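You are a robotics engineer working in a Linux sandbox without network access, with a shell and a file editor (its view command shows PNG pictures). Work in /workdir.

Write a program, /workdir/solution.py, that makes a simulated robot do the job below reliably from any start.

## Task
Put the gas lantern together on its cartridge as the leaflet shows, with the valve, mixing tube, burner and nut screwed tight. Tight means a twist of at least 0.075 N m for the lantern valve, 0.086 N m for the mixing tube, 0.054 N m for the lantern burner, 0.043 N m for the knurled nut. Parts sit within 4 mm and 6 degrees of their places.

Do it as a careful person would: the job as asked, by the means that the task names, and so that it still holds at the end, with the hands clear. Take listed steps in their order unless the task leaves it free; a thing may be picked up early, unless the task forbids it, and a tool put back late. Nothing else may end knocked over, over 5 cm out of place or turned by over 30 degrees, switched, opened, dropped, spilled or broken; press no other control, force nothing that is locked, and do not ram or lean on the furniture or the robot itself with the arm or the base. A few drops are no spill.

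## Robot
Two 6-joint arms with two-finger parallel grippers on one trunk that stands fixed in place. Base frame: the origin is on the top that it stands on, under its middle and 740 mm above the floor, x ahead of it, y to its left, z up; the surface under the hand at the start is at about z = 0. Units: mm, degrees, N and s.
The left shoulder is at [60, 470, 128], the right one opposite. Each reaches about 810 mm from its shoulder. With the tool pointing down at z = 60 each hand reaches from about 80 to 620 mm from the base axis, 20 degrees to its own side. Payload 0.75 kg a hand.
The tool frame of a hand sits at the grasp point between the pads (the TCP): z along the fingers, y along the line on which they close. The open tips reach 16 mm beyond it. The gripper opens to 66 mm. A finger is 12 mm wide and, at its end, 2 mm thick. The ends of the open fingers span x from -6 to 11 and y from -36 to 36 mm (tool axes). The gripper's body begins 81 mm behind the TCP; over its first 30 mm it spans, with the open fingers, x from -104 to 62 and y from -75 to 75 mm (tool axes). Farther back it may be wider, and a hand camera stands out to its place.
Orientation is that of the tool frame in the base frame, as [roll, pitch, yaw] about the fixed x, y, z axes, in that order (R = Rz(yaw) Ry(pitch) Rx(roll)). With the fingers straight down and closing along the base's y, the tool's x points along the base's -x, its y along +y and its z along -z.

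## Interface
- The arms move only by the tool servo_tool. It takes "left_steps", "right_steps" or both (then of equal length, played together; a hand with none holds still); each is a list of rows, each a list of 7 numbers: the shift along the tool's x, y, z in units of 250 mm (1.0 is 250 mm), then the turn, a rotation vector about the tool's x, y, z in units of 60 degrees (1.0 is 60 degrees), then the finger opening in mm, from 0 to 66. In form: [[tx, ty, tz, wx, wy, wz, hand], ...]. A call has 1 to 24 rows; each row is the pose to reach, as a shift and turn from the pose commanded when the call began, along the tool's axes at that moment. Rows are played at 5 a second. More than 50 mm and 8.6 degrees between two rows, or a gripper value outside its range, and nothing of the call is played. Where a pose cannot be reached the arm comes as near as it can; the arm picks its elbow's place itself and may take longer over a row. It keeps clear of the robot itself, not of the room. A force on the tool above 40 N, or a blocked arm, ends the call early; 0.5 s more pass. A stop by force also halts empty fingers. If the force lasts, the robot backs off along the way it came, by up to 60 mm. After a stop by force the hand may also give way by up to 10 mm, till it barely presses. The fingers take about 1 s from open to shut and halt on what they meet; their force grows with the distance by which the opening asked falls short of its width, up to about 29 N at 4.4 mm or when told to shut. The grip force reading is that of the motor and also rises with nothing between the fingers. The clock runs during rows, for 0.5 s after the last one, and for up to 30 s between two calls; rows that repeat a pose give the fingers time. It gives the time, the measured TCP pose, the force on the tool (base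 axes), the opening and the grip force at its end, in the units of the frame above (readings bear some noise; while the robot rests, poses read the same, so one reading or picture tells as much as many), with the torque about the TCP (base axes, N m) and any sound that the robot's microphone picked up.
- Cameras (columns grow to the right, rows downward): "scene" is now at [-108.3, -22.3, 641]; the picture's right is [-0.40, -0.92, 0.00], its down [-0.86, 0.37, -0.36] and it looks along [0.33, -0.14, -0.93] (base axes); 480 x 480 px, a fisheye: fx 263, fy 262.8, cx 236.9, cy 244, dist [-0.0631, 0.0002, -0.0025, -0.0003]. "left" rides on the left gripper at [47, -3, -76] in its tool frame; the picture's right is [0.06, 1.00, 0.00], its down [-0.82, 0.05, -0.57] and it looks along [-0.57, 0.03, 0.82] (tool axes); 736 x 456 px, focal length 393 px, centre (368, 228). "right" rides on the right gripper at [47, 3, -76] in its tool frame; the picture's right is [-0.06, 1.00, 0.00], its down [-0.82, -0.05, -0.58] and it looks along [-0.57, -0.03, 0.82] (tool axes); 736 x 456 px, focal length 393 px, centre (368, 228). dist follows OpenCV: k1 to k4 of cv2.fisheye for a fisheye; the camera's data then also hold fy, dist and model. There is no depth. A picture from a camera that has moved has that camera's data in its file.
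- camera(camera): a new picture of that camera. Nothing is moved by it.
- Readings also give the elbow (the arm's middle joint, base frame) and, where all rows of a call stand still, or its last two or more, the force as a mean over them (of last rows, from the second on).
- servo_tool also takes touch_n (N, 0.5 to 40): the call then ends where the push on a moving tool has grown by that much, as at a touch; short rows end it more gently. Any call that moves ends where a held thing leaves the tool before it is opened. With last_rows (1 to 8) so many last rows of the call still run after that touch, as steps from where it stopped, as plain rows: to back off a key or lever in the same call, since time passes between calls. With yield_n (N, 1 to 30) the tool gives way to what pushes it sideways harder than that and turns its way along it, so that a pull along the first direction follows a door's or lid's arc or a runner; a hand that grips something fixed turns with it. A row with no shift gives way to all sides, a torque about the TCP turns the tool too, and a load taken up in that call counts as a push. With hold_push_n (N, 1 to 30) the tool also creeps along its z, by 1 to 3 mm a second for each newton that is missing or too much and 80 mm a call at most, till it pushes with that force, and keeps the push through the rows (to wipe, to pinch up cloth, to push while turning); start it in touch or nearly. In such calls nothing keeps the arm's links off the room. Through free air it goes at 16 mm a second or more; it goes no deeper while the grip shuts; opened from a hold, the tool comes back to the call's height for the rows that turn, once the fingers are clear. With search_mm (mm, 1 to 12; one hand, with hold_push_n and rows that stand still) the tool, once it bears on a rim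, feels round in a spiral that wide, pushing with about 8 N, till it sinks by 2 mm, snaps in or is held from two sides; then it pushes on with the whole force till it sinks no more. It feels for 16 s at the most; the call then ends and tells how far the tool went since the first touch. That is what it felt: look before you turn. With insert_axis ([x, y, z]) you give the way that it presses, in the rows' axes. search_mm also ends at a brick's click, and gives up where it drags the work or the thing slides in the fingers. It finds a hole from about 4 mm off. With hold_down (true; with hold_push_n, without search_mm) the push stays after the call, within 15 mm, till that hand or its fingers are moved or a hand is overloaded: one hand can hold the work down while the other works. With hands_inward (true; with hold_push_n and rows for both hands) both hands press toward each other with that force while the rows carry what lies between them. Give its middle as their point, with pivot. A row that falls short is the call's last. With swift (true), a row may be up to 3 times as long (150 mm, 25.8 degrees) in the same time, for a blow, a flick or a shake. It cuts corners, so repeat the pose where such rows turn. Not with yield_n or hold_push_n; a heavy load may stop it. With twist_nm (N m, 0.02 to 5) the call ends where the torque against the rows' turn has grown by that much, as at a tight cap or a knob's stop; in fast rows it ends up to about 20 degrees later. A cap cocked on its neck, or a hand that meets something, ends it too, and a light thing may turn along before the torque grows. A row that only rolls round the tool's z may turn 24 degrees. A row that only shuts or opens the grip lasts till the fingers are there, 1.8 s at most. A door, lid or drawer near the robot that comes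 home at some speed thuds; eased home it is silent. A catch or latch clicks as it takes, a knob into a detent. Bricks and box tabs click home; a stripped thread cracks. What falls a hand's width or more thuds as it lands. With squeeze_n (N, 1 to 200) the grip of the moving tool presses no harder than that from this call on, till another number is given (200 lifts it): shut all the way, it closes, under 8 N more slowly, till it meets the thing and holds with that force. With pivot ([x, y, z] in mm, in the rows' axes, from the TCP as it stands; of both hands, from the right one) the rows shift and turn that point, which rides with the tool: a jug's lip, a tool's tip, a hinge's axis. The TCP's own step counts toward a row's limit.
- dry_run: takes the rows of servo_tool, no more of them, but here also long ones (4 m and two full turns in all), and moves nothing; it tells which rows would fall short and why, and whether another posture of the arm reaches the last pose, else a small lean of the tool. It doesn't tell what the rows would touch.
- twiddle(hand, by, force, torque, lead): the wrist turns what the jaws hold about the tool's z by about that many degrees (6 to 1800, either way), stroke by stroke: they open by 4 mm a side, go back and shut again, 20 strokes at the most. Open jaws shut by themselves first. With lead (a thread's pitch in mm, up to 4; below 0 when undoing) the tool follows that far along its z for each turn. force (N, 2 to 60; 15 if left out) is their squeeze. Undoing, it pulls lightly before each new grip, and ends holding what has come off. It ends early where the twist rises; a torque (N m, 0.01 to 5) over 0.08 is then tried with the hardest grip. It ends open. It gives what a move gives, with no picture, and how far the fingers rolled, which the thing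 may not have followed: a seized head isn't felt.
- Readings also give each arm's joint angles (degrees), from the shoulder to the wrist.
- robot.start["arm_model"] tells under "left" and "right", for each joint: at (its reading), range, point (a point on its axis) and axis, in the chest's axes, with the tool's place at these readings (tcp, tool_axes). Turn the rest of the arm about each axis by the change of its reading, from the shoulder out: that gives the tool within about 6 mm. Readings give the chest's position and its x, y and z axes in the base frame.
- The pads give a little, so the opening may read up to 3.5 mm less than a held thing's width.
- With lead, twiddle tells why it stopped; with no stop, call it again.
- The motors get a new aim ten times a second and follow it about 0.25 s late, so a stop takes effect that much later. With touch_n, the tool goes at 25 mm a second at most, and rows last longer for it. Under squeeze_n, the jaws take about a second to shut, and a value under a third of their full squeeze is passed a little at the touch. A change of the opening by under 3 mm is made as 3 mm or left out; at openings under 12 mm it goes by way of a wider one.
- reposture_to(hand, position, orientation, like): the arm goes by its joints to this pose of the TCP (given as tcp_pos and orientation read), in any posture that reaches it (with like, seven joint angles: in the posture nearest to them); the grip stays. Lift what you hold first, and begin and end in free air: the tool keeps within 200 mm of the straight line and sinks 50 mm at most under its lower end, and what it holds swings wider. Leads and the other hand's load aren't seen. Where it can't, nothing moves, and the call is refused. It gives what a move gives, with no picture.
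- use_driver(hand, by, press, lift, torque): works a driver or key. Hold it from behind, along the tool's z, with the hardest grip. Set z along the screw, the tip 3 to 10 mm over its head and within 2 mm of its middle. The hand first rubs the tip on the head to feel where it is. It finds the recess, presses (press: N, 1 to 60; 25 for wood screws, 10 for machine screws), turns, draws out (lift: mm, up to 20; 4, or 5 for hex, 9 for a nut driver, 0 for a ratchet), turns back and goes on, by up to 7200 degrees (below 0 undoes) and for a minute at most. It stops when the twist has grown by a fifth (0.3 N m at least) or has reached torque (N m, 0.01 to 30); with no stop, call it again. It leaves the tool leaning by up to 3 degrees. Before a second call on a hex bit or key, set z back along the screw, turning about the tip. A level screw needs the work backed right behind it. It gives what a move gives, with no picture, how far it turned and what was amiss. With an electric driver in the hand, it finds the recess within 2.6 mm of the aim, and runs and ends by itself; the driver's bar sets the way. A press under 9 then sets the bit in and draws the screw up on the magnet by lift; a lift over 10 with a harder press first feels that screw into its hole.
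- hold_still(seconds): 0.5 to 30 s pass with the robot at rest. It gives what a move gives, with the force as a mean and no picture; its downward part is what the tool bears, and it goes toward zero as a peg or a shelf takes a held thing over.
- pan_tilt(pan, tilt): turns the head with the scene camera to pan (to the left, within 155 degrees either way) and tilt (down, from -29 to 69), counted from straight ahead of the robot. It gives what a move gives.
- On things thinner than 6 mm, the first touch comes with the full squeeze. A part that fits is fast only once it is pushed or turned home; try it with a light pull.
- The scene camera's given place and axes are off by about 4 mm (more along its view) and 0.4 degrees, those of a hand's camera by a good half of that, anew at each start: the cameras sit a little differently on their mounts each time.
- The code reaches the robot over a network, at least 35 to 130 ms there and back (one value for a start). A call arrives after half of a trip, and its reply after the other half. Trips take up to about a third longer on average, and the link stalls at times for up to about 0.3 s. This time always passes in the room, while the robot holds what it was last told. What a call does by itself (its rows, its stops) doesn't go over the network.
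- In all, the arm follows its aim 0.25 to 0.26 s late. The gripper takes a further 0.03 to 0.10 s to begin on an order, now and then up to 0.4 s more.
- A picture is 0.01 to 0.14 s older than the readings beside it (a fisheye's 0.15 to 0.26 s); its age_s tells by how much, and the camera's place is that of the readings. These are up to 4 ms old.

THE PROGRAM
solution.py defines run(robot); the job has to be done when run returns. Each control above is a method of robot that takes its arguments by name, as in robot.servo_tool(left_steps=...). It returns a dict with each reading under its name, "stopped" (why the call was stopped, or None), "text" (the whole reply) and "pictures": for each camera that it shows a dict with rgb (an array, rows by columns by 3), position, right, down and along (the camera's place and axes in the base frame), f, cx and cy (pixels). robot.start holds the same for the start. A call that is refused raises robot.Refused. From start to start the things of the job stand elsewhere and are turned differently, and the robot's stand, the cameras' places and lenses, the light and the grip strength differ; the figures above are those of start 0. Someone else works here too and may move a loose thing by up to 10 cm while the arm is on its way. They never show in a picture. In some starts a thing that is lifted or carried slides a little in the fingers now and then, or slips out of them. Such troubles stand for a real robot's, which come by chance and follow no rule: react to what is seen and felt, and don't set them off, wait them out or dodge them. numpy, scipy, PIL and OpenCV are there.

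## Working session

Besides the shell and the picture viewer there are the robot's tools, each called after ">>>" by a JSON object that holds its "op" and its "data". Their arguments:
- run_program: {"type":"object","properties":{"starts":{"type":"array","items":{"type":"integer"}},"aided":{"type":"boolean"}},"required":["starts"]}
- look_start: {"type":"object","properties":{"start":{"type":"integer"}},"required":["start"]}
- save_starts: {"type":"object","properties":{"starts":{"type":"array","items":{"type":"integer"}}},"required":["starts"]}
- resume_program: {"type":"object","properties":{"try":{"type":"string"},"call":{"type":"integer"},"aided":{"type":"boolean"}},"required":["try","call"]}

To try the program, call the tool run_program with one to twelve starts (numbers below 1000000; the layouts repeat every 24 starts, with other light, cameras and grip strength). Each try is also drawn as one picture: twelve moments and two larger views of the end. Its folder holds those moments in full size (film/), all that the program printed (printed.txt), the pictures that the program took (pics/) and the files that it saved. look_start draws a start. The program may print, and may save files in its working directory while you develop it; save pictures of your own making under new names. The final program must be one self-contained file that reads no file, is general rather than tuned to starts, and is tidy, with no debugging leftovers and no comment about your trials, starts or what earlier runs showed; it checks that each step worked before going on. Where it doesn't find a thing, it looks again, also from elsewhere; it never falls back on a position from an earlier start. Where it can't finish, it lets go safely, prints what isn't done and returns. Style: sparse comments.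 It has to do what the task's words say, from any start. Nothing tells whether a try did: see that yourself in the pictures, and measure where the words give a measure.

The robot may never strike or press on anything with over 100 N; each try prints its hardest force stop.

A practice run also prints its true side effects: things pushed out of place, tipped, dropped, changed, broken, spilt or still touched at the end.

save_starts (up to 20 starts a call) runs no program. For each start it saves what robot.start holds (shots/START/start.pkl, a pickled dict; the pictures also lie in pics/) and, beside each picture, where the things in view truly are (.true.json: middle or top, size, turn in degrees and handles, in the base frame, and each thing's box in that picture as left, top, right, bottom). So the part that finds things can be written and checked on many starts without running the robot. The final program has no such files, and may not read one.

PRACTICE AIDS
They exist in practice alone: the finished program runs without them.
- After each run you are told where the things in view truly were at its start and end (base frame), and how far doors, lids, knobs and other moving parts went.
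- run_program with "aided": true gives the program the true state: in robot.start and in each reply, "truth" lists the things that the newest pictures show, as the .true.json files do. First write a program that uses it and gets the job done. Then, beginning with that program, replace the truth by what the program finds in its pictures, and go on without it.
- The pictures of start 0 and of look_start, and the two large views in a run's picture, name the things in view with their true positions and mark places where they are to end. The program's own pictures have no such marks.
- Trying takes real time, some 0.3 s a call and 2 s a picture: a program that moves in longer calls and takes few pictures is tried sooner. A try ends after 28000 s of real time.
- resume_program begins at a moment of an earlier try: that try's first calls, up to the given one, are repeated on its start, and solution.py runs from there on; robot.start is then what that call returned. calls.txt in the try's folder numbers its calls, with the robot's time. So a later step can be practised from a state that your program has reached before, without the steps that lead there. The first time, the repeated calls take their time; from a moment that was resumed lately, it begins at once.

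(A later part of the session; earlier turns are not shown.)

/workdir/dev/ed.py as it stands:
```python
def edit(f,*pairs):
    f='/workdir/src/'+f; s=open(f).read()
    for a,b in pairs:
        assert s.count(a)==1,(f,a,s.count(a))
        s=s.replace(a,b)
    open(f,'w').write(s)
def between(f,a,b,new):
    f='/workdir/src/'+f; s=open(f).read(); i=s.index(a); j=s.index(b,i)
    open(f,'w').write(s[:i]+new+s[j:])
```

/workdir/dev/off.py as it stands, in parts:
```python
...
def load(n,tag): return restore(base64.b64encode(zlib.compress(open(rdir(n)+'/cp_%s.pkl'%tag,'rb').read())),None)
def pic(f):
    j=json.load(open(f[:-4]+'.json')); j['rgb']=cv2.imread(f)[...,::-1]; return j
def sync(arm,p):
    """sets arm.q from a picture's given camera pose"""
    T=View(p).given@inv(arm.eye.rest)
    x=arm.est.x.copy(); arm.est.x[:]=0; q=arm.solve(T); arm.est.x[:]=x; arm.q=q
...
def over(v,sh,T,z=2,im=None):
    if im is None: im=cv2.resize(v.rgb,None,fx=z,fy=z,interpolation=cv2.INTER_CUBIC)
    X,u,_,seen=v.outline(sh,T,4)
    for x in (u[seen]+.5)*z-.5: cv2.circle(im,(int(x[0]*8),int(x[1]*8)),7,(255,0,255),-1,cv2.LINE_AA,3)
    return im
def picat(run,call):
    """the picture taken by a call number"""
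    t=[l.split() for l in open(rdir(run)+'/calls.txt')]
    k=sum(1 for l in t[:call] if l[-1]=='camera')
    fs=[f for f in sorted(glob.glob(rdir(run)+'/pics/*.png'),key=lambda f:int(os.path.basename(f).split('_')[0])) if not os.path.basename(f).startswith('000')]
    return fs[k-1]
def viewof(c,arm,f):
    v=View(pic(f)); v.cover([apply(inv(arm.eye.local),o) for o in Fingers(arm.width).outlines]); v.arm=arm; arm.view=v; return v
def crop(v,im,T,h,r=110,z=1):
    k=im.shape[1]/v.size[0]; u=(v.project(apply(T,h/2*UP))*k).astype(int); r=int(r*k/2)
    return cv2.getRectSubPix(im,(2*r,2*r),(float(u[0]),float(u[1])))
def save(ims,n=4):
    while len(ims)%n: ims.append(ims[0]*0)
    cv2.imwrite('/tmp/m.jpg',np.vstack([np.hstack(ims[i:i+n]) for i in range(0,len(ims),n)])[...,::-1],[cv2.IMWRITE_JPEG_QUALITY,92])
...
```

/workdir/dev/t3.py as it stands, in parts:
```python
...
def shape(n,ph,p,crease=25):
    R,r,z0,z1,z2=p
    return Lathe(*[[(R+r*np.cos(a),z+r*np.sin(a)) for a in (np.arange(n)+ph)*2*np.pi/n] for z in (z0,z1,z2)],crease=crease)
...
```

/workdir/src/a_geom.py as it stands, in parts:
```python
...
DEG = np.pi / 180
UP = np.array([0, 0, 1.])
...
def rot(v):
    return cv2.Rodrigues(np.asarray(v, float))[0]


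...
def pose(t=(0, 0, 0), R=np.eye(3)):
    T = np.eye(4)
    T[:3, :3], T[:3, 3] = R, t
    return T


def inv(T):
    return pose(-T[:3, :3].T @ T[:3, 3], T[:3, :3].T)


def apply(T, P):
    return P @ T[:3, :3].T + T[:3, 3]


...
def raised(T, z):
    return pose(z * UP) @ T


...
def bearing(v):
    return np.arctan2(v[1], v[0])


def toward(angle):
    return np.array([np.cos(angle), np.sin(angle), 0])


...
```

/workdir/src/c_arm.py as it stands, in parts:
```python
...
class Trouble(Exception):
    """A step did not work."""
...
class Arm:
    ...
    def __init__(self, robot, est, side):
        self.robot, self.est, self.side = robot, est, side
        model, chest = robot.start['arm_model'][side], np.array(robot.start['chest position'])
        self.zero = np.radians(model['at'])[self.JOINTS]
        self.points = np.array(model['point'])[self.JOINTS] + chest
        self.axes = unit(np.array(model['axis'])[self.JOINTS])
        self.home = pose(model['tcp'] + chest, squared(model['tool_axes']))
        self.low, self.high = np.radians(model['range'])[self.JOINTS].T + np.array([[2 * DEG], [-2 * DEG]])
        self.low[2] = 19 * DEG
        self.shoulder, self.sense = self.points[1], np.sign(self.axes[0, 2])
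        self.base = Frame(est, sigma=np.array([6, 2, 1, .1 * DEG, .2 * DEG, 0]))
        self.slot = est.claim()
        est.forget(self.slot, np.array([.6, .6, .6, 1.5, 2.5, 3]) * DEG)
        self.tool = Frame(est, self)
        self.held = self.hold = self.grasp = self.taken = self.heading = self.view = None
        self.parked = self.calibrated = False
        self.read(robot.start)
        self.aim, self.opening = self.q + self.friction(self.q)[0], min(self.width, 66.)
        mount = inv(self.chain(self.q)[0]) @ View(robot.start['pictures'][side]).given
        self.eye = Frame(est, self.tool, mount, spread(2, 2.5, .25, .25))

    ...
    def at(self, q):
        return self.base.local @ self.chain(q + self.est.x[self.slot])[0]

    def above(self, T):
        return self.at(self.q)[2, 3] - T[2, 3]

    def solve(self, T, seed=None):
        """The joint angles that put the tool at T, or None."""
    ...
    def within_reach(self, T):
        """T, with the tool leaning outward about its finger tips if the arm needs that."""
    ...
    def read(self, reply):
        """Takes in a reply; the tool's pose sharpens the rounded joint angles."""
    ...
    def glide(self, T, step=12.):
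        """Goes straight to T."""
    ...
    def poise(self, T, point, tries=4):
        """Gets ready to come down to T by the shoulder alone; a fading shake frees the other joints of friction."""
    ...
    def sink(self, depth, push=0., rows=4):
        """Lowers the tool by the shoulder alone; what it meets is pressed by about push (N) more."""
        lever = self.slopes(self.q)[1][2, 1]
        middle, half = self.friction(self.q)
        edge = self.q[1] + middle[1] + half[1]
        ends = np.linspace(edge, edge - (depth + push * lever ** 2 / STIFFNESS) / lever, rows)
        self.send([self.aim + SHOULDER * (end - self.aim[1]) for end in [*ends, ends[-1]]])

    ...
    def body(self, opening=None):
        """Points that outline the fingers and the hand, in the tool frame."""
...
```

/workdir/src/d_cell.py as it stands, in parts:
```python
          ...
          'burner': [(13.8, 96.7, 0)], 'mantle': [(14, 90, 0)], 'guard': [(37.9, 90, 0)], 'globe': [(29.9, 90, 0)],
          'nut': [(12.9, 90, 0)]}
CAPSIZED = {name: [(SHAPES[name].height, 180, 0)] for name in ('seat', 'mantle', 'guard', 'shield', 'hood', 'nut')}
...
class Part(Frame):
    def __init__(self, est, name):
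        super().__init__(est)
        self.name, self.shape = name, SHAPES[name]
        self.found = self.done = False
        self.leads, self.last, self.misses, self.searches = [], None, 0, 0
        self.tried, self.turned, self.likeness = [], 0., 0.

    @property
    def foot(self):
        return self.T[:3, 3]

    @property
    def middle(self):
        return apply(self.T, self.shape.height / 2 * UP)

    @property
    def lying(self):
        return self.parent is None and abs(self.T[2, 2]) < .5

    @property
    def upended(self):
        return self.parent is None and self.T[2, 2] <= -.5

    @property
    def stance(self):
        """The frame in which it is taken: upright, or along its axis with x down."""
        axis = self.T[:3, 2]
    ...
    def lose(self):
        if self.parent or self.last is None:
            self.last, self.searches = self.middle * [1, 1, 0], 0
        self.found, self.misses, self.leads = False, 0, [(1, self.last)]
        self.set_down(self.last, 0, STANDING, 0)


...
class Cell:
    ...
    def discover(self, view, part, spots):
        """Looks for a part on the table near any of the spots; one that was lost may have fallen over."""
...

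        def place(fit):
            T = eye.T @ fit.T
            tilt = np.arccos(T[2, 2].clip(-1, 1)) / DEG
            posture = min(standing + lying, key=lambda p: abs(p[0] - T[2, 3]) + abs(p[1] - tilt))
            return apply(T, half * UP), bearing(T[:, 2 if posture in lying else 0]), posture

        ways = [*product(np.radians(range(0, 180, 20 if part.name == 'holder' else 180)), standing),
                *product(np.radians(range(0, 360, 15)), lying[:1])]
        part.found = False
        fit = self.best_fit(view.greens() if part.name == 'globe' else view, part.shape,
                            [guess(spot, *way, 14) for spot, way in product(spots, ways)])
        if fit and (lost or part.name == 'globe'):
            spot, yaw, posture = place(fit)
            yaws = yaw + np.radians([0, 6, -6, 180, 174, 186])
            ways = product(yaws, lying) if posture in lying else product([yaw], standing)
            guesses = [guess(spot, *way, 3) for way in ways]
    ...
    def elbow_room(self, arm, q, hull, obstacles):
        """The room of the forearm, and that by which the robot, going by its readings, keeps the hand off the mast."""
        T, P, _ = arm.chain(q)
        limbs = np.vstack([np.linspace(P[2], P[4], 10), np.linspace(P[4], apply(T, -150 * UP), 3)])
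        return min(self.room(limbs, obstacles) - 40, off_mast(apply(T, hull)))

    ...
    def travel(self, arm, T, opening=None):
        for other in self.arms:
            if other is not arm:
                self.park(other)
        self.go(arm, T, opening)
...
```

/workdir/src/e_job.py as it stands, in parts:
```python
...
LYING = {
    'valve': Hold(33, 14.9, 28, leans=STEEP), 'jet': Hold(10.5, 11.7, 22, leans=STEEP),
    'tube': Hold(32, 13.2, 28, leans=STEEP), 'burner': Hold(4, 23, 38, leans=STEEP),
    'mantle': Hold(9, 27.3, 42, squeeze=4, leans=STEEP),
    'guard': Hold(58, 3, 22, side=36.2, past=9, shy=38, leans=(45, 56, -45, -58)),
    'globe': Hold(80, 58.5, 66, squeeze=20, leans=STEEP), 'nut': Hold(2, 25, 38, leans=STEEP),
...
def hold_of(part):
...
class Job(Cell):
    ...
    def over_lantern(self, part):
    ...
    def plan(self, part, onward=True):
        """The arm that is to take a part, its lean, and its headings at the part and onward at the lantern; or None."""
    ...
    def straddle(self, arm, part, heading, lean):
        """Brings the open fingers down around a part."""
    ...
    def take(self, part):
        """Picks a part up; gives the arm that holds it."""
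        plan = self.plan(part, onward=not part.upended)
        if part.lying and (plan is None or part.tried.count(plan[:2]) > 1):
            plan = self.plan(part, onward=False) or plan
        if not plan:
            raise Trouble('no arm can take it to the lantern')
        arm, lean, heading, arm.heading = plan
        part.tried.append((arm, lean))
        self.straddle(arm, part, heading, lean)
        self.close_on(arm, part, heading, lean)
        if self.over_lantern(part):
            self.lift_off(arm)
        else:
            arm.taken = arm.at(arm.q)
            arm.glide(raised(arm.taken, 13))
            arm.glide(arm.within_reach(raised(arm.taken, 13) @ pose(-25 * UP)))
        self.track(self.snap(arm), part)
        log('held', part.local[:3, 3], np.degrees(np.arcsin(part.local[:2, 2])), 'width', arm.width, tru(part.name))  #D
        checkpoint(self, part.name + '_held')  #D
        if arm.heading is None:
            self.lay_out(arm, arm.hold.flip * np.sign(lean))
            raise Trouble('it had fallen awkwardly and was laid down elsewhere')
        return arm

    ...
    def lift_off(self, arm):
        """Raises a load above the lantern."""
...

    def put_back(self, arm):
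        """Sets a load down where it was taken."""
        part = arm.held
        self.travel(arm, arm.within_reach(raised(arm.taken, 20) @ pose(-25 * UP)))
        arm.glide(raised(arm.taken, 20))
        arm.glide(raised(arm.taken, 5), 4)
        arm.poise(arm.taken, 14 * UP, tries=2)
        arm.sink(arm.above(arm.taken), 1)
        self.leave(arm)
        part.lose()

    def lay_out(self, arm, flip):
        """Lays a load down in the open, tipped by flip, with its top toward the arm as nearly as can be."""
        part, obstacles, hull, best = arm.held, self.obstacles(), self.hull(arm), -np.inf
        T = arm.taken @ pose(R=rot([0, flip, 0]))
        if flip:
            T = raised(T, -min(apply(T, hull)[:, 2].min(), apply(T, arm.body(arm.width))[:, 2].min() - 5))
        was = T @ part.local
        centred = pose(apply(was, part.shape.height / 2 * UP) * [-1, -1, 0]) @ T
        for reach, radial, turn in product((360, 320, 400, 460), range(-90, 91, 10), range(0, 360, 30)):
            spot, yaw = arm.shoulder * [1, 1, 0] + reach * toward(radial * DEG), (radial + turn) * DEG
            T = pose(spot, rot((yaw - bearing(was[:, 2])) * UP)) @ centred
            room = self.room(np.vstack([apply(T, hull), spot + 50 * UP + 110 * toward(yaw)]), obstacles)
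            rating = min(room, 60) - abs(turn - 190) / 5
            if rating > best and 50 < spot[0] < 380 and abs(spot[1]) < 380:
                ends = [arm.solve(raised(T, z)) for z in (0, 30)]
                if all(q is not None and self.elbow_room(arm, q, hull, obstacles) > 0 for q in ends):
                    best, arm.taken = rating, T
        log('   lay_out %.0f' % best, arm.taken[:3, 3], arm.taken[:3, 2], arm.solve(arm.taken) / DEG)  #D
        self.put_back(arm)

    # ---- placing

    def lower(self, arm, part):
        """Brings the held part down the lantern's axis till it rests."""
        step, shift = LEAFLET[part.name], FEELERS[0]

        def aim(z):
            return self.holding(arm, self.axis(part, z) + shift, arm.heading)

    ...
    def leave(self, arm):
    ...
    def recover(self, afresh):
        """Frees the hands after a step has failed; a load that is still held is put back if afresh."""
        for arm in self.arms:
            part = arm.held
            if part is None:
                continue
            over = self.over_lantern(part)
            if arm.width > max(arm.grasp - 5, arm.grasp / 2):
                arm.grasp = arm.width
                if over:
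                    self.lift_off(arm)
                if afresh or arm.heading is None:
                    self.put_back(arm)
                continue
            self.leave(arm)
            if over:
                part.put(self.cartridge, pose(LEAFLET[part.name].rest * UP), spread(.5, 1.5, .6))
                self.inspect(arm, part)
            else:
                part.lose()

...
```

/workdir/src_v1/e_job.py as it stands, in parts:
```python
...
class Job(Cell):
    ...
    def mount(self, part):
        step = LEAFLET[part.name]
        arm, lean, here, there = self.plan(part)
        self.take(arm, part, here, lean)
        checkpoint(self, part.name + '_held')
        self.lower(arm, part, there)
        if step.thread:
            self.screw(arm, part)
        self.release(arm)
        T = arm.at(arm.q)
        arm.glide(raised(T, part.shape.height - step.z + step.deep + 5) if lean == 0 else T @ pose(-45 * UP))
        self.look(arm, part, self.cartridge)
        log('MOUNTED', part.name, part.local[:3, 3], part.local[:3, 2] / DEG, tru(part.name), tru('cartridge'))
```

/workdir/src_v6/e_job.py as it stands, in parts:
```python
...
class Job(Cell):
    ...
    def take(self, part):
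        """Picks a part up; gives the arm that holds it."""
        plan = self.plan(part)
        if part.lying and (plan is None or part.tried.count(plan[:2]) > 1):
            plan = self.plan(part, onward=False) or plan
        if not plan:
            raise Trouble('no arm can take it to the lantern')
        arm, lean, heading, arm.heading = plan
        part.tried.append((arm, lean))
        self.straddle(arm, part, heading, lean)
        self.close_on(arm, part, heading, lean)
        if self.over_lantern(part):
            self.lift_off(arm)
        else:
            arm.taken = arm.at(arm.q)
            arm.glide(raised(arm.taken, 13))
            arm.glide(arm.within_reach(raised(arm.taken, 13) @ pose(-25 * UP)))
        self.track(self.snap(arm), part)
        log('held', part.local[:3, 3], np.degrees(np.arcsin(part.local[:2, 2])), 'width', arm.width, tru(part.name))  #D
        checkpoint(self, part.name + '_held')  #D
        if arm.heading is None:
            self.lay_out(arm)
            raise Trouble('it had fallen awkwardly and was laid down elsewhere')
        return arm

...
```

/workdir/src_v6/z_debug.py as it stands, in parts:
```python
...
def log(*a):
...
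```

```bash
cd /workdir && cat src/z_debug.py dev/x6.py dev/x14.py dev/only.py dev/ed.py dev/mk.py lg.sh
```

```text
# ================================================================ debug only
import pickle, time, os
np.set_printoptions(suppress=True, precision=2, linewidth=220)
NAMES={'cartridge':'gas cartridge','valve':'lantern valve','holder':'jet holder','seat':'globe seat','tube':'mixing tube','burner':'lantern burner','mantle':'mesh mantle','guard':'wire guard','globe':'glass globe','shield':'heat shield','hood':'lantern hood','nut':'knurled nut','jet':'gas jet'}
LOGF=open('log.txt','w')
def log(*a):
    print('[%d]'%Spy.n,*a,file=LOGF,flush=True)
POSEF=open('poses.txt','w')
class Spy:
    side='left'; n=0; pic=0; truth={}
    def __init__(s,r): s.r=r; s.start=r.start; s.Refused=r.Refused; s.take(r.start)
    def take(s,out):
        for t in out.get('truth') or []: Spy.truth[t['name']]=dict(t,call=Spy.n)
    def __getattr__(s,k):
        f=getattr(s.r,k)
        def call(**kw):
            out=f(**kw); Spy.n+=1; s.take(out)
            if k=='camera': Spy.pic+=1
            else:
                side='right' if 'right_steps' in kw else 'left' if 'left_steps' in kw else Spy.side; Spy.side=side
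                import sys
                print(Spy.n,side[0],'<'.join(sys._getframe(i).f_code.co_name for i in (2,3,4)),out[side+'_tcp_pos'],out[side+'_orientation'],'F',out[side+'_ft_force'],'w',out[side+'_gripper_width'],file=POSEF,flush=True)
                extra=[l for l in out['text'].split('\n') if l and (l.split(':')[0] not in out or 'reach' in l or 'sound' in l.split(':')[0])]
                if extra or out.get('stopped'): log('   REPLY',k,(out.get('stopped') or '')[:90],[e[:200] for e in extra])
            return out
        return call
def tru(name):
    t=Spy.truth.get(NAMES[name]); return t and 'T(%s z%s y%s t%s @%s)'%(t['centre'][:2],t['foot_top_z'],t['yaw'],t['tilt'],t['call'])
_snap=Cell.snap; _best=Cell.best_fit; _absorb=Filter.absorb
CUR={}
def flush():
    if CUR: cv2.imwrite('v%03d.jpg'%CUR['n'],CUR['im'][...,::-1],[cv2.IMWRITE_JPEG_QUALITY,75]); CUR.clear()
def snap(self,arm):
    flush(); return _snap(self,arm)
def best_fit(self,view,shape,guesses,others=(),**kw):
    t0=time.process_time(); fit=_best(self,view,shape,guesses,others,**kw); name=next((n for n,s in SHAPES.items() if s is shape),'fingers')
    if view.size[0]<400: return fit
    if not CUR: CUR.update(n=Spy.n,im=cv2.resize(np.clip(view.rgb*1.3,0,255).astype(np.uint8),None,fx=2,fy=2,interpolation=cv2.INTER_CUBIC))
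    if fit:
        X,u,_,seen=view.outline(shape,fit.T,4,others)
        for x in (u[seen]+.5)*2-.5: cv2.circle(CUR['im'],(int(x[0]*8),int(x[1]*8)),7,(255,0,255) if fit.score>.4 else (0,255,255),-1,cv2.LINE_AA,3)
        fit.tag='%s score %.2f n %d share %.2f d %.0f (%.1fs)'%(name,fit.score,fit.count,fit.share,np.linalg.norm(fit.T[:3,3]),time.process_time()-t0)
        if name!='fingers': log('   fit',fit.tag)
    else: log('   fit',name,'none')
    return fit
def absorb(self,eye,frame,fit,noise,gate=np.inf):
    T=self.relative(eye,frame)[0]; ok=_absorb(self,eye,frame,fit,noise,gate); d=gap(self.relative(eye,frame)[0],T); R=eye.T[:3,:3]
    if hasattr(frame,'name') or not ok: log('      ->',getattr(frame,'name',fit.tag),ok,'surprise %.1f'%self.surprise,'moved',R@d[:3],R@d[3:]/DEG)
    return ok
Cell.snap=snap; Cell.best_fit=best_fit; Filter.absorb=absorb
def state(c):
    if not hasattr(c,'told'):
        c.told=1
        for a in c.arms:
            k=np.r_[1,1,1,[1/DEG]*3]
            log(a.side,'off',c.est.x[a.slot]/DEG,'base',c.est.x[a.base.slot]*k,'eye',c.est.x[a.eye.slot]*k)
    out=[]
    for p in c.parts.values():
        t=Spy.truth.get(NAMES[p.name])
        if p.parent is None and not p.found: out.append(p.name+' MISSING '+str(tru(p.name)))
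        elif p.parent is None and t and np.linalg.norm(p.middle[:2]-t['centre'][:2])>16: out.append('%s WRONG %s %s'%(p.name,p.middle[:2],tru(p.name)))
        elif p.lying: out.append('%s LYING %s'%(p.name,p.middle[:2]))
    log('STATE',*out)
def checkpoint(c,tag):
    r=c.robot; c.robot=None
    views=[a.view for a in c.arms]; first=c.first; c.first=first and first.picture
    for a in c.arms: a.view=None; a.robot=None; a.reply={k:v for k,v in a.reply.items() if k!='pictures'}
    class P(pickle.Pickler):
        def persistent_id(s,o):
            if isinstance(o,type) and o.__name__ in ('Cell','Job','Arm','Part','Frame','Filter','Hold'): return 'c:'+o.__name__
            for n,sh in SHAPES.items():
                if o is sh: return 's:'+n
    with open('cp_%s.pkl'%tag,'wb') as f: P(f).dump((Spy.n,c))
    log('CHECKPOINT',tag); c.robot=r; c.first=first
    for a,v in zip(c.arms,views): a.robot=r; a.view=v
def restore(data,robot):
    import io,base64,zlib
    class U(pickle.Unpickler):
        def persistent_load(s,k): return globals()[k[2:]] if k[0]=='c' else SHAPES[k[2:]]
    Spy.n,c=U(io.BytesIO(zlib.decompress(base64.b64decode(data)))).load(); c.robot=robot
    for a in c.arms: a.robot=robot
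    if getattr(c,'first',None): c.first=View(c.first)
    return c
def show(c,arm,tag=''):
    r=arm.reply; s=arm.side
    f=(arm.held.foot if arm.held else arm.at(arm.q)[:3,3])-c.cartridge.foot
    log(tag,'foot',f,'lag1 %.1f'%((arm.aim-arm.q)[1]/DEG),'q6 %.1f'%(arm.q[5]/DEG),'Mz',r[s+'_wrist_torque'][2],'w',arm.width,*(['in',arm.held.local[:3,3],np.degrees(np.arcsin(arm.held.local[:2,2])),tru(arm.held.name)] if arm.held and 'vantage' in tag else []))
def trouble_seen(c,name,trouble):
    import traceback
    log('TROUBLE',name,trouble,'<',' '.join(f.name for f in traceback.extract_tb(trouble.__traceback__)),'w',[a.width for a in c.arms])
    if Spy.truth:
        c.robot.camera(camera='scene'); log('   truth',tru(name),tru('cartridge'))
def run(robot):
    robot=Spy(robot)
    try:
        c=restore(CP,robot) if 'CP' in globals() else Job(robot)
        for a in c.arms:
            if a.held and a.view is None:
                a.view=View(robot.start['pictures'][a.side]); a.view.arm=a; a.view.cover([apply(inv(a.eye.local), o) for o in Fingers(a.width).outlines])
        if 'patch' in globals(): patch(c)
        c.work()
        robot.camera(camera='scene')
        log('END',[n for n in LEAFLET if not c.parts[n].done],'cpu',time.process_time())
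    finally: flush()
def truth_now(c,name):
    c.robot.camera(camera='scene'); return Spy.truth[NAMES[name]]
def upend(c,part):
    """dev: leaves an upright part upside down"""
    name=part.name; old=UPRIGHT[name]
    flip={'mantle':90,'guard':90,'nut':90}.get(name,125)
    UPRIGHT[name]=Hold(old.tips+(name in('nut','shield','hood')),old.width,old.opening,old.side,old.past,old.shy,old.squeeze,(55,50,-35),flip)
    try:
        arm,lean,heading,arm.heading=c.plan(part,onward=False) or (_ for _ in ()).throw(Trouble('no plan to upend'))
        c.straddle(arm,part,heading,lean); c.close_on(arm,part,heading,lean)
    finally: UPRIGHT[name]=old
    arm.taken=arm.at(arm.q); arm.glide(raised(arm.taken,13)); c.track(c.snap(arm),part)
    c.lay_out(arm,flip*DEG*np.sign(lean)); log('UPEND1',name,truth_now(c,name)['tilt'])
    for _ in range(3):
        c.search([part])
        if part.found: break
    if flip==90 and part.lying:
        log('  seen lying, top toward %.0f'%(bearing(part.T[:,2])/DEG),'laid %.0f'%(bearing((arm.taken@LAST['local'])[:,2])/DEG))
        # pretend its ends are swapped, take it as for mounting, and stand it on the table
        top=(arm.taken@LAST['local'])[:3,2]
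        if part.T[:3,2]@top>0: part.put(None,part.T@pose(part.shape.height*UP,rot([np.pi,0,0])),spread(1,.3,.5,2))
        plan=c.plan(part)
        if plan is None: raise Trouble('no plan to stand it on its head')
        arm,lean,heading,arm.heading=plan
        c.straddle(arm,part,heading,lean); c.close_on(arm,part,heading,lean)
        T=arm.at(arm.q); arm.glide(raised(T,25)); best=-1e9; hull=c.hull(arm); obs=c.obstacles()
        for reach,radial,turn in product((360,400,440,480),range(-90,91,10),(0,180)):
            spot=arm.shoulder*[1,1,0]+reach*toward(radial*DEG); T=c.holding(arm,spot,(radial+turn)*DEG)
            T=raised(T,max(0,3-apply(T,arm.body(arm.width))[:,2].min()))
            r=min(c.room(apply(T,hull),obs),60)-T[2,3]/10
            if r>best and 50<spot[0]<380 and abs(spot[1])<380 and all(arm.solve(raised(T,z)) is not None for z in (0,30)): best,arm.taken=r,T
        c.put_back(arm); log('UPEND2',name,truth_now(c,name)['tilt'])
LAST={}
_pb=Job.put_back
def put_back(self,arm):
    LAST['local']=arm.held.local; _pb(self,arm)
Job.put_back=put_back
def trial(c,name):
    part=c.parts[name]
    try: c.search([part]); upend(c,part)
    except Trouble as t: trouble_seen(c,name,t)
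    for a in c.arms:
        if a.held: c.recover(True)
    for a in c.arms: c.park(a)
    checkpoint(c,'up_'+name); right(c,name)
def right(c,name):
    part=c.parts[name]; part.tried=[]
    for k in range(6):
        try:
            c.recover(True); c.search([part]); t=truth_now(c,name)
            log('SEEN',name,'found',part.found,'tilt %.0f'%(np.arccos(part.T[2,2].clip(-1,1))/DEG),'like %.2f'%part.likeness,part.middle[:2],tru(name))
            if not part.found: continue
            if not(part.lying or part.upended): break
            arm=c.take(part)
            c.travel(arm,arm.within_reach(c.holding(arm,c.axis(part,300)+[0,0,0],arm.heading))); log('RIGHTED',name,truth_now(c,name)['tilt'])
            c.put_back(arm); break
        except Trouble as t: trouble_seen(c,name,t)
def run(robot):
    robot=Spy(robot)
    try:
        c=restore(CP,robot) if 'CP' in globals() else Job(robot)
        for name in ONLY:
            (right if 'CP' in globals() and name==ONLY[0] else trial)(c,name)
        c.finish()
    finally: flush()
ONLY=['shield','mantle','seat','nut','guard','hood']
def edit(f,*pairs):
    f='/workdir/src/'+f; s=open(f).read()
    for a,b in pairs:
        assert s.count(a)==1,(f,a,s.count(a))
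        s=s.replace(a,b)
    open(f,'w').write(s)
def between(f,a,b,new):
    f='/workdir/src/'+f; s=open(f).read(); i=s.index(a); j=s.index(b,i)
    open(f,'w').write(s[:i]+new+s[j:])
import sys,zlib,base64
# usage: mk.py run_dir tag  -> dev/cp.py with CP data; prints call number
import pickletools,pickle,io
d=open('%s/cp_%s.pkl'%(sys.argv[1],sys.argv[2]),'rb').read()
open('dev/cp.py','w').write("CP=%r\n"%base64.b64encode(zlib.compress(d)).decode())
print([l for l in open(sys.argv[1]+'/log.txt') if 'CHECKPOINT '+sys.argv[2] in l])
#!/bin/bash
# lg.sh run_start [from-pattern] [exclude] [width]
d=/workdir/runs/${1/_/_start}
sed -n "/${2:-.}/,\$p" $d/log.txt | sed 's/  */ /g; s/\[ /[/g; s/\.0,/,/g; s/\.0\]/]/g; s/; the commanded pose.*//' | grep -v -E -- "${3:-fit|->|poise|travel| off |CHECK|STATE$|now at}" | cut -c1-${4:-190}
```

```bash
cd /workdir && ./lg.sh 049_3 . 'fit|->|poise|travel| off |CHECK|STATE$|now at|miss' 200 | grep -n -E 'lay_out|TROUBLE|REPLY|SEEN|RIGHTED|UPEND|plan' | head -70
```

```text
1:[36] plan shield 16.7 right [50. 79.97] 
3:[50] lay_out 37 [153.27 -172.19 84.57] [0.95 0.17 -0.26] [110.77 15.85 135.5 -75.82 82.21 -29.79]
4:[61] UPEND1 shield 125
5:[68] SEEN shield found True tilt 180 like 0.60 [175.11 -180.83] T([167, -169] z[49, 125] y159.0 t125 @58)
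6:[68] plan shield 7.7 right [-36. 173.29] 
9:[84] lay_out 2 [40.51 -149.85 50.77] [0.98 -0.02 -0.19] [124.15 35.55 110.25 -56.57 99.62 150.71]
10:[93] TROUBLE shield it had fallen awkwardly and was laid down elsewhere < right take w [65.9, 65.9]
12:[100] SEEN shield found True tilt 0 like 0.74 [29.28 -150.12] T([27, -150] z[0, 14] y114.0 t0 @100)
13:[100] plan mantle 12.6 left [-35. -102.61] 
15:[116] lay_out 51 [259.79 231.8 22.46] [0.53 -0.63 -0.57] [49.96 1.54 162.58 -1.3 -37.83 -0.67]
16:[127] UPEND1 mantle 90
19:[132] plan mantle 4.6 left [-70. 194. 35.72] lying
20:[136] TROUBLE mantle it is not where it was < trial upend straddle confirm w [43.5, 65.9]
23:[143] SEEN mantle found True tilt 90 like 0.48 [264.49 224.35] T([263, 224] z[-2, 30] y-140.0 t90 @143)
24:[143] plan mantle 16.0 left [-70. 194. 35.72] lying
27:[162] RIGHTED mantle 14
29:[174] plan seat 11.6 left [-35. -18.05] 
31:[189] lay_out 46 [397.82 383.81 67.3 ] [0.15 -0.99 0. ] [-19.34 33.41 124.33 78.73 95.21 -158.77]
32:[200] UPEND1 seat 0
34:[207] SEEN seat found True tilt 0 like 0.65 [354.31 368.76] T([352, 369] z[0, 15] y152.0 t0 @207)
35:[207] plan nut 4.0 right [50. 95.38] 
37:[222] lay_out 22 [249.47 -129.78 22.79] [0.55 0.32 -0.77] [74.79 9.01 133.68 -79.63 27.75 -68.4 ]
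38:[233] UPEND1 nut 90
41:[238] plan nut -36.2 right [-70. 180. 230.7] lying
43:[260] UPEND2 nut 143
45:[266] SEEN nut found True tilt 90 like 0.47 [257.39 -127.32] T([260, -124] z[-8, 30] y-110.0 t143 @266)
46:[266] plan nut -10.4 right [72. 0. 80.78] lying
47:[270] TROUBLE nut it is not where it was < right take straddle confirm w [65.7, 37.9]
50:[277] SEEN nut found True tilt 90 like 0.39 [257.86 -127.75] T([260, -124] z[-8, 30] y-110.0 t143 @277)
51:[277] plan nut -16.0 right [72. 14. 80.78] lying
52:[280] TROUBLE nut it is not where it was < right take straddle confirm w [65.7, 37.9]
55:[287] SEEN nut found True tilt 90 like 0.45 [257.02 -126.5 ] T([260, -124] z[-8, 30] y-110.0 t143 @287)
56:[287] plan nut -9.3 left [-70. 194. 35.2] lying
57:[292] TROUBLE nut it is not where it was < right take straddle confirm w [37.7, 65.9]
60:[309] SEEN nut found True tilt 90 like 0.40 [257.94 -127.22] T([260, -124] z[-8, 30] y-110.0 t143 @309)
61:[309] plan nut -16.7 right [-70. 180. 230.78] lying
62:[312] TROUBLE nut it is not where it was < right take straddle confirm w [37.7, 37.9]
65:[318] SEEN nut found True tilt 90 like 0.39 [256.42 -125.54] T([260, -124] z[-8, 30] y-110.0 t143 @318)
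66:[318] plan nut -23.3 right [72. -14. 80.78] lying
67:[318] plan nut 7.7 right [-90. 180.] lying
68:[321] TROUBLE nut it is not where it was < right take straddle confirm w [37.7, 37.9]
71:[327] SEEN nut found True tilt 90 like 0.46 [257.54 -127.25] T([260, -124] z[-8, 30] y-110.0 t143 @327)
72:[327] plan nut -21.1 right [-70. 180. 230.78] lying
73:[330] TROUBLE nut it is not where it was < right take straddle confirm w [37.7, 37.9]
75:[331] plan guard 10.5 right [-35. 100.84] 
77:[342] lay_out 26 [116.32 -166.72 47.29] [0.67 0.48 -0.57] [109.36 2.92 147.75 -86.63 52.12 141.57]
78:[353] UPEND1 guard 90
81:[360] plan guard 12.1 left [-45. 166. 10.46] lying
83:[382] TROUBLE guard the fingers did not get hold of it < trial upend close_on w [22, 65.9]
86:[389] SEEN guard found True tilt 90 like 0.70 [171.37 -170.66] T([172, -170] z[-8, 85] y130.0 t90 @389)
87:[389] plan guard 4.8 right [-122. 166.] lying
90:[404] lay_out 13 [123.26 -189.33 50.08] [0.48 -0.31 -0.82] [95.54 11.27 119.4 -29.9 74.62 -65.9 ]
91:[414] TROUBLE guard it had fallen awkwardly and was laid down elsewhere < right take w [22, 22.3]
95:[425] SEEN guard found True tilt 90 like 0.59 [169.52 -153.78] T([170, -153] z[-8, 82] y-94.0 t90 @425)
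96:[425] plan guard -2.5 right [-122. 166.] lying
99:[439] lay_out 14 [179.42 -116.29 49.95] [-0.55 -0.17 -0.82] [59.82 28.17 91.99 20.99 88.22 8.24]
100:[449] TROUBLE guard it had fallen awkwardly and was laid down elsewhere < right take w [22, 22.3]
104:[463] SEEN guard found True tilt 90 like 0.63 [166.88 -170.1 ] T([168, -169] z[-7, 83] y131.0 t90 @463)
105:[463] plan guard -7.7 right [124. 0.] lying
108:[477] lay_out 19 [223.02 -170.65 44.35] [-0.42 -0.36 -0.83] [56.83 27.71 93.32 6.76 92.01 -168.64]
109:[485] TROUBLE guard it had fallen awkwardly and was laid down elsewhere < right take w [22, 21.6]
113:[496] SEEN guard found True tilt 90 like 0.62 [169.15 -169.85] T([170, -169] z[-8, 84] y129.0 t90 @496)
114:[496] plan guard -7.4 right [-122. 166.] lying
117:[509] lay_out 12 [177.92 -118.28 49.28] [-0.53 -0.2 -0.82] [60.72 28.46 91.43 19.28 89.14 5.95]
118:[517] TROUBLE guard it had fallen awkwardly and was laid down elsewhere < right take w [22, 22.1]
121:[527] SEEN guard found True tilt 90 like 0.62 [167.07 -170.87] T([168, -170] z[-5, 81] y132.0 t90 @527)
122:[527] plan guard -8.7 right [-135. 166.] lying
125:[539] lay_out 14 [209.67 -141.93 48.74] [-0.5 -0.52 -0.69] [60.47 39.16 77.81 8.53 108.94 -8.38]
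126:[547] TROUBLE guard it had fallen awkwardly and was laid down elsewhere < right take w [22, 22]
129:[559] SEEN guard found True tilt 90 like 0.63 [210.8 -186.14] T([212, -185] z[-7, 83] y-29.0 t90 @559)
```

```bash
cd /workdir && cat dev/off.py | head -60; cat dev/t5.py | head -40; cat dev/x6.py | wc -l
```

```text
import sys,os,glob,json,zlib,base64
os.chdir('/tmp')
exec(''.join(open(f).read() for f in sorted(glob.glob('/workdir/src/[a-y]_*.py')))+open('/workdir/src/z_debug.py').read())
def rdir(n): return '/workdir/runs/'+n.replace('_','_start')
def load(n,tag): return restore(base64.b64encode(zlib.compress(open(rdir(n)+'/cp_%s.pkl'%tag,'rb').read())),None)
def pic(f):
    j=json.load(open(f[:-4]+'.json')); j['rgb']=cv2.imread(f)[...,::-1]; return j
def sync(arm,p):
    """sets arm.q from a picture's given camera pose"""
    T=View(p).given@inv(arm.eye.rest)
    x=arm.est.x.copy(); arm.est.x[:]=0; q=arm.solve(T); arm.est.x[:]=x; arm.q=q
def shrunk(p,k):
    p=dict(p); p['rgb']=cv2.resize(p['rgb'],None,fx=1/k,fy=1/k,interpolation=cv2.INTER_AREA); p['f']/=k; p['cx']/=k; p['cy']/=k; return p
def over(v,sh,T,z=2,im=None):
    if im is None: im=cv2.resize(v.rgb,None,fx=z,fy=z,interpolation=cv2.INTER_CUBIC)
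    X,u,_,seen=v.outline(sh,T,4)
    for x in (u[seen]+.5)*z-.5: cv2.circle(im,(int(x[0]*8),int(x[1]*8)),7,(255,0,255),-1,cv2.LINE_AA,3)
    return im
def picat(run,call):
    """the picture taken by a call number"""
    t=[l.split() for l in open(rdir(run)+'/calls.txt')]
    k=sum(1 for l in t[:call] if l[-1]=='camera')
    fs=[f for f in sorted(glob.glob(rdir(run)+'/pics/*.png'),key=lambda f:int(os.path.basename(f).split('_')[0])) if not os.path.basename(f).startswith('000')]
    return fs[k-1]
def viewof(c,arm,f):
    v=View(pic(f)); v.cover([apply(inv(arm.eye.local),o) for o in Fingers(arm.width).outlines]); v.arm=arm; arm.view=v; return v
def crop(v,im,T,h,r=110,z=1):
    k=im.shape[1]/v.size[0]; u=(v.project(apply(T,h/2*UP))*k).astype(int); r=int(r*k/2)
    return cv2.getRectSubPix(im,(2*r,2*r),(float(u[0]),float(u[1])))
def save(ims,n=4):
    while len(ims)%n: ims.append(ims[0]*0)
    cv2.imwrite('/tmp/m.jpg',np.vstack([np.hstack(ims[i:i+n]) for i in range(0,len(ims),n)])[...,::-1],[cv2.IMWRITE_JPEG_QUALITY,92])
def cpcall(run,tag): return int([l for l in open(rdir(run)+'/log.txt') if l.strip().endswith('CHECKPOINT '+tag)][-1][1:].split(']')[0])
def picof(run,c,arm):
    """the picture whose camera pose matches the arm's readings"""
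    want=(arm.chain(arm.q)[0]@arm.eye.rest)[:3,3]
    fs=sorted(glob.glob(rdir(run)+'/pics/*_%s.png'%arm.side))
    d=[np.linalg.norm(np.array(json.load(open(f[:-4]+'.json'))['position'])-want) for f in fs]
    return [f for f,e in zip(fs,d) if e<min(d)+.05][-1]
def upgrade(c):
    c.holder=c.parts['holder']; c.refound=False; c.__dict__.setdefault('first',None)
    for p in c.parts.values(): p.__dict__.setdefault('tried',[]); p.__dict__.setdefault('turned',0.)
    for a in c.arms: a.calibrated=True; a.__dict__.setdefault('hold',None); a.__dict__.setdefault('taken',None)
    return c
exec(open('/workdir/dev/off.py').read())
import pickle
class Fake:
    def __init__(s,n): s.start=pickle.load(open('/workdir/shots/%d/start.pkl'%n,'rb'))
def truth(n):
    out={}
    for f in glob.glob('/workdir/shots/%d/**/*.true.json'%n,recursive=True):
        j=json.load(open(f))
        for t in (j if isinstance(j,list) else j.get('things',j)): out[t['name']]=t
    return out
def setup(n):
    c=Job(Fake(n)); tr=truth(n)
    for name,p in c.parts.items():
        t=tr.get(NAMES[name])
        if t: p.put(None,pose(np.array(t['centre'])*[1,1,0],rot(t['yaw']*DEG*UP)),spread()); p.found=True
    cart=c.cartridge; t=tr['gas cartridge']; cart.put(None,pose(cart.foot+8*toward((t['yaw']-90)*DEG)),spread())
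    t=tr.get('lantern leaflet',dict(yaw=-90,centre=[900,0,0])); a=t['yaw']*DEG
    c.leaflet=pose(np.array(t['centre'])*[1,1,0]-96*toward(a+np.pi/2),rot(a*UP))
    c.parts['jet'].put(c.parts['holder'],pose(4*UP),spread())
    return c
if __name__=='__main__':
  for n in range(24):
    c=setup(n); out=[]
    for name,step in LEAFLET.items():
        p=c.parts[name]
        if not p.found and name!='jet': out.append(name+'?'); continue
        try: pl=c.plan(p)
        except Trouble: pl=None
        out.append('%s:%s'%(name[:2],'%s%d'%(pl[0].side[0],pl[1]/DEG+.1) if pl else 'NONE%s'%p.foot[:2].round()))
        p.put(c.cartridge,pose(step.home*UP),spread()); p.found=True
    print(n,c.cartridge.foot[:2].round(),*out,flush=True)
12
```

```bash
cd /workdir && rm -rf src_v7 && cp -r src src_v7 && python3 - <<'E'
exec(open('dev/ed.py').read())
edit('d_cell.py',
("""          'nut': [(12.9, 90, 0)]}""","""          'nut': [(12.9, 90, 0), (19, 143, 0)]}"""),
("""    @property
    def lying(self):
        return self.parent is None and abs(self.T[2, 2]) < .5

    @property
    def upended(self):
        return self.parent is None and self.T[2, 2] <= -.5
""","""    @property
    def tilt(self):
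        return np.arccos(self.T[2, 2].clip(-1, 1))

    @property
    def lying(self):
        return self.parent is None and 60 * DEG < self.tilt < 160 * DEG

    @property
    def upended(self):
        return self.parent is None and self.tilt >= 160 * DEG
"""),
("""                *product(np.radians(range(0, 360, 15)), lying[:1])]""",
 """                *product(np.radians(range(0, 360, 15)), lying[:1] + [p for p in lying if p[1] > 120])]"""),
)
edit('e_job.py',
("""        part.tried.append((arm, lean))
        self.straddle(arm, part, heading, lean)
""","""        part.tried.append((arm, lean))
        flip = hold_of(part).flip or (part.tilt - np.pi / 2) * (part.tilt > 120 * DEG)
        self.straddle(arm, part, heading, lean)
"""),
("self.lay_out(arm, arm.hold.flip * np.sign(lean))","self.lay_out(arm, flip)"),
("plan = self.plan(part, onward=not part.upended)","plan = self.plan(part, onward=part.tilt < 120 * DEG)"),
("""    def put_back(self, arm):
        \"\"\"Sets a load down where it was taken.\"\"\"
        part = arm.held
        self.travel(arm, arm.within_reach(raised(arm.taken, 20) @ pose(-25 * UP)))
        arm.glide(raised(arm.taken, 20))
        arm.glide(raised(arm.taken, 5), 4)
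        arm.poise(arm.taken, 14 * UP, tries=2)
        arm.sink(arm.above(arm.taken), 1)
""","""    def put_down(self, arm, T):
        \"\"\"Sets a load down on the table, with the tool at T.\"\"\"
        part = arm.held
        self.travel(arm, arm.within_reach(raised(T, 20) @ pose(-25 * UP)))
        arm.glide(raised(T, 20))
        arm.glide(raised(T, 5), 4)
        arm.poise(T, 14 * UP, tries=2)
        arm.sink(arm.above(T), 1)
"""),
("""                    self.put_back(arm)
                continue""","""                    self.put_down(arm, arm.taken)
                continue"""),
)
between('e_job.py',"    def lay_out(self","    # ---- placing",'''    def handy(self, part, T):
        """Tells whether a held part could be taken to the lantern if it lay at T."""
        held, part.parent, part.rest = (part.parent, part.rest), None, T
        handy = part.name not in LYING or self.plan(part) is not None
        part.parent, part.rest = held
        return handy

    def lay_out(self, arm, flip):
        """Lays a load down in the open, tipped by flip, with its top toward the arm as nearly as can be."""
        part, obstacles, hull, places = arm.held, self.obstacles(), self.hull(arm), []
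        T = min((arm.taken @ pose(R=rot([0, angle, 0])) for angle in (flip, -flip)), key=lambda T: T[2, 2])
        if flip:
            T = raised(T, -min(apply(T, hull)[:, 2].min(), apply(T, arm.body(arm.width))[:, 2].min() - 5))
        was = T @ part.local
        centred = pose(apply(was, part.shape.height / 2 * UP) * [-1, -1, 0]) @ T
        for reach, radial, turn in product((360, 320, 400, 460), range(-90, 91, 10), range(0, 360, 30)):
            spot, yaw = arm.shoulder * [1, 1, 0] + reach * toward(radial * DEG), (radial + turn) * DEG
            T = pose(spot, rot((yaw - bearing(was[:, 2])) * UP)) @ centred
            room = self.room(np.vstack([apply(T, hull), spot + 50 * UP + 110 * toward(yaw)]), obstacles)
            if room > 0 and 50 < spot[0] < 380 and abs(spot[1]) < 380:
                places.append((min(room, 60) - abs(turn - 190) / 5, T))
        places = [T for _, T in sorted(places, key=lambda place: -place[0])
                  if all(q is not None and q[2] < 140 * DEG and self.elbow_room(arm, q, hull, obstacles) > 0
                         for q in (arm.solve(T), arm.solve(raised(T, 30))))] or [arm.taken]
        T = next((T for T in places[:40] if self.handy(part, T @ part.local)), places[len(part.tried) % len(places)])
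        log('   lay_out', len(places), [i for i, S in enumerate(places) if S is T], T[:3, 3], T[:3, 2], arm.solve(T) / DEG)  #D
        self.put_down(arm, T)

''')
E
grep -n "put_back" src/*.py; ./build.sh src/z_debug.py dev/x6.py; cat dev/x6.py; grep -E "CHECKPOINT" runs/049_start3/log.txt | tr '\n' ' '
```

```text
def run(robot):
    robot=Spy(robot)
    try:
        c=restore(CP,robot) if 'CP' in globals() else Job(robot)
        for a in c.arms:
            if a.held and a.view is None:
                a.view=View(robot.start['pictures'][a.side]); a.view.arm=a; a.view.cover([apply(inv(a.eye.local), o) for o in Fingers(a.width).outlines])
        if 'patch' in globals(): patch(c)
        c.work()
        robot.camera(camera='scene')
        log('END',[n for n in LEAFLET if not c.parts[n].done],'cpu',time.process_time())
    finally: flush()
[67] CHECKPOINT up_shield [84] CHECKPOINT shield_held [139] CHECKPOINT up_mantle [160] CHECKPOINT mantle_held [206] CHECKPOINT up_seat [262] CHECKPOINT up_nut [385] CHECKPOINT up_guard [404] CHECKPOINT guard_held [439] CHECKPOINT guard_held [477] CHECKPOINT guard_held [509] CHECKPOINT guard_held [539] CHECKPOINT guard_held [578] CHECKPOINT guard_held 
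```

```bash
cd /workdir && python3 - <<'E'
exec(open('dev/ed.py').read())
edit('e_job.py',
("""        if self.over_lantern(part):
            self.lift_off(arm)
        else:
            arm.taken = arm.at(arm.q)
            arm.glide(raised(arm.taken, 13))
            arm.glide(arm.within_reach(raised(arm.taken, 13) @ pose(-25 * UP)))
""","""        T = arm.at(arm.q)
        arm.laying = self.tipped(arm, T, flip) if flip or self.over_lantern(part) else T
        if self.over_lantern(part):
            self.lift_off(arm)
        else:
            arm.glide(raised(T, 13))
            arm.glide(arm.within_reach(raised(T, 13) @ pose(-25 * UP)))
"""),
("self.lay_out(arm, flip)","self.lay_out(arm)"),
("self.put_down(arm, arm.taken)","self.lay_out(arm)"),
("a load that is still held is put back if afresh","a load that is still held is laid down if afresh"),
)
between('e_job.py',"    def put_down(self","    # ---- placing",'''    def tipped(self, arm, T, angle):
        """The tool pose T, tipped by angle and brought to the height at which the load meets the table."""
        T = min((T @ pose(R=rot([0, a, 0])) for a in (angle, -angle)), key=lambda S: S[2, 2])
        return raised(T, -min(apply(T, self.hull(arm))[:, 2].min(), apply(T, arm.body(arm.width))[:, 2].min() - 5))

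    def handy(self, part, T):
        """Tells whether a held part could be taken to the lantern if it were left at T."""
        held, part.parent, part.rest = (part.parent, part.rest), None, T
        handy = part.lying and part.name not in LYING or self.plan(part) is not None
        part.parent, part.rest = held
        return handy

    def free_places(self, arm):
        """Tool poses that set a load down in the open; the best have its top toward the arm."""
        obstacles, hull, was, places = self.obstacles(), self.hull(arm), arm.laying @ arm.held.local, []
        centred = pose(apply(was, arm.held.shape.height / 2 * UP) * [-1, -1, 0]) @ arm.laying
        for reach, radial, turn in product((360, 320, 400, 460), range(-90, 91, 10), range(0, 360, 30)):
            spot, yaw = arm.shoulder * [1, 1, 0] + reach * toward(radial * DEG), (radial + turn) * DEG
            T = pose(spot, rot((yaw - bearing(was[:, 2])) * UP)) @ centred
            room = self.room(np.vstack([apply(T, hull), spot + 50 * UP + 110 * toward(yaw)]), obstacles)
            if room > 0 and 50 < spot[0] < 380 and abs(spot[1]) < 380 and all(
                    q is not None and q[2] < 140 * DEG and self.elbow_room(arm, q, hull, obstacles) > 0
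                    for q in (arm.solve(T), arm.solve(raised(T, 30)))):
                places.append((min(room, 60) - abs(turn - 190) / 5, T))
        return [T for _, T in sorted(places, key=lambda place: -place[0])]

    def lay_out(self, arm):
        """Sets a load down on the table, where it can well be taken again."""
        part, places = arm.held, self.free_places(arm)
        if not places:
            raise Trouble('there is no room to lay it down')
        T = next((T for T in places[:40] if self.handy(part, T @ part.local)), places[len(part.tried) % len(places)])
        log('   lay_out', len(places), [i for i, S in enumerate(places) if S is T], T[:3, 3], T[:3, 2], arm.solve(T) / DEG)  #D
        self.travel(arm, arm.within_reach(raised(T, 20) @ pose(-25 * UP)))
        arm.glide(raised(T, 20))
        arm.glide(raised(T, 5), 4)
        arm.poise(T, 14 * UP, tries=2)
        arm.sink(arm.above(T), 1)
        self.leave(arm)
        part.lose()

''')
edit('c_arm.py',("self.grasp = self.taken = self.heading","self.grasp = self.laying = self.heading"))
E
grep -n "taken" src/*.py | grep -v '"""'; cat > dev/t15.py <<'E'
exec(open('/workdir/dev/off.py').read())
import time
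c=load('049_3','guard_held')
arm=[a for a in c.arms if a.held][0]; arm.laying=arm.taken
t=time.process_time(); pl=c.free_places(arm); print(len(pl),time.process_time()-t)
for T in pl[:40]:
    t=time.process_time(); h=c.handy(arm.held,T@arm.held.local); S=T@arm.held.local
    print(S[:2,3].round(),int(bearing(S[:,2])/DEG),h,'%.1f'%(time.process_time()-t),end=' | ')
print()
c=load('049_3','up_nut'); part=c.parts['nut']
for call in (266,277,287,309,318,327):
    f=picat('049_3',call); side='left' if 'left' in f else 'right'; arm=[a for a in c.arms if a.side==side][0]
    sync(arm,pic(f)); arm.width=66; v=viewof(c,arm,f); part.found=False
    ok=c.discover(v,part,[np.array([265,-120,0.])]); print(call,side,ok,'%.2f'%part.likeness,part.middle,part.tilt/DEG,bearing(part.T[:,2])/DEG)
    if ok and call==266:
        print(c.plan(part),c.plan(part,False)[1:])
E
python3 dev/t15.py
```

```text
src/e_job.py:143:            # The guard can only be entered at an end, so it is then taken at its foot.
60 0.371155134
[271. 140.] 150 True 0.8 | [408. 290.] 179 True 0.8 | [291. 106.] 150 True 0.9 | [351. 151.] 160 True 0.9 | [260.  88.] 89 True 0.9 | [296. 124.] 179 True 0.8 | [321.  54.] 150 True 0.8 | [240. 122.] 89 True 0.9 | [403. 308.] -150 True 0.9 | [353. 170.] -170 True 0.8 | [389. 105.] 160 True 0.8 | [299. 213.] 160 True 0.7 | [276. 158.] 179 True 0.9 | [402. 207.] 169 True 0.8 | [305. 130.] 69 True 0.8 | [323. 128.] 99 True 0.8 | [272. 189.] 99 True 0.9 | [330. 203.] 79 True 0.8 | [400. 225.] -160 True 0.7 | [328. 292.] -130 True 0.7 | [301. 231.] -170 True 0.7 | [291. 142.] -150 True 0.7 | [224. 124.] 0 True 0.7 | [229. 142.] -30 True 0.8 | [260. 160.] -90 False 0.8 | [329. 197.] -110 True 0.7 | [253. 191.] 69 True 0.8 | [290. 140.] 39 True 0.8 | [258. 189.] -120 True 0.8 |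 [360. 177.] 79 True 0.8 | [282. 237.] 49 True 0.8 | [209. 140.] 29 True 0.8 | [383. 141.] -140 True 0.8 | [390. 240.] -130 True 0.8 | [293. 248.] -140 True 0.8 | [342. 274.] -100 True 0.8 | [189. 175.] 29 True 0.9 | [341. 272.] 29 True 0.8 | [204. 158.] 0 True 0.8 | [343. 185.] 49 True 0.7 | Traceback (most recent call last):
  File "/workdir/dev/t15.py", line 14, in <module>
    ok=c.discover(v,part,[np.array([265,-120,0.])]); print(call,side,ok,'%.2f'%part.likeness,part.middle,part.tilt/DEG,bearing(part.T[:,2])/DEG)
  File "<string>", line 1017, in discover
  File "<string>", line 1004, in guess
  File "<string>", line 477, in relative
  File "<string>", line 521, in locate
  File "<string>", line 521, in locate
  File "<string>", line 586, in locate
TypeError: unsupported operand type(s) for +: 'NoneType' and 'float'
```

```bash
cd /workdir && cat > dev/t15.py <<'E'
exec(open('/workdir/dev/off.py').read())
c=load('049_3','up_nut'); part=c.parts['nut']; ims=[]
for call in (265,276,286,308,317,326):
    f=picat('049_3',call); print(f)
    if 'scene' in f: continue
    side='left' if 'left' in f else 'right'; arm=[a for a in c.arms if a.side==side][0]
    sync(arm,pic(f)); arm.width=66; v=viewof(c,arm,f); part.found=False
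    ok=c.discover(v,part,[np.array([265,-120,0.])]); print(call,side,ok,'%.2f'%part.likeness,part.middle,part.tilt/DEG,bearing(part.T[:,2])/DEG)
    T=inv(arm.eye.T)@part.T; ims.append(crop(v,over(v,part.shape,T,4),T,20,70))
    if ok and call==265:
        print(c.plan(part),np.degrees(c.plan(part,False)[1:3]))
save(ims,3)
E
python3 dev/t15.py
```

```text
/workdir/runs/049_start3/pics/302_right.png
265 right True 0.51 [ 257.27 -126.22   11.14] 143.29206744447285 -150.7413023110303
None [-115.  180.]
/workdir/runs/049_start3/pics/313_right.png
276 right True 0.58 [ 257.21 -125.94   11.13] 143.15092694338472 -151.62075842357558
/workdir/runs/049_start3/pics/323_right.png
286 right True 0.47 [ 257.54 -125.88   11.12] 143.32403966821815 -150.2467636651169
/workdir/runs/049_start3/pics/345_right.png
308 right True 0.57 [ 256.94 -126.3    11.15] 143.32041441119122 -150.85047812875456
/workdir/runs/049_start3/pics/354_right.png
317 right True 0.51 [ 257.1  -126.38   11.14] 143.24729593605608 -150.48231933878427
/workdir/runs/049_start3/pics/363_right.png
326 right True 0.52 [ 257.46 -126.03   11.13] 143.29798670212162 -151.1815279517944
```

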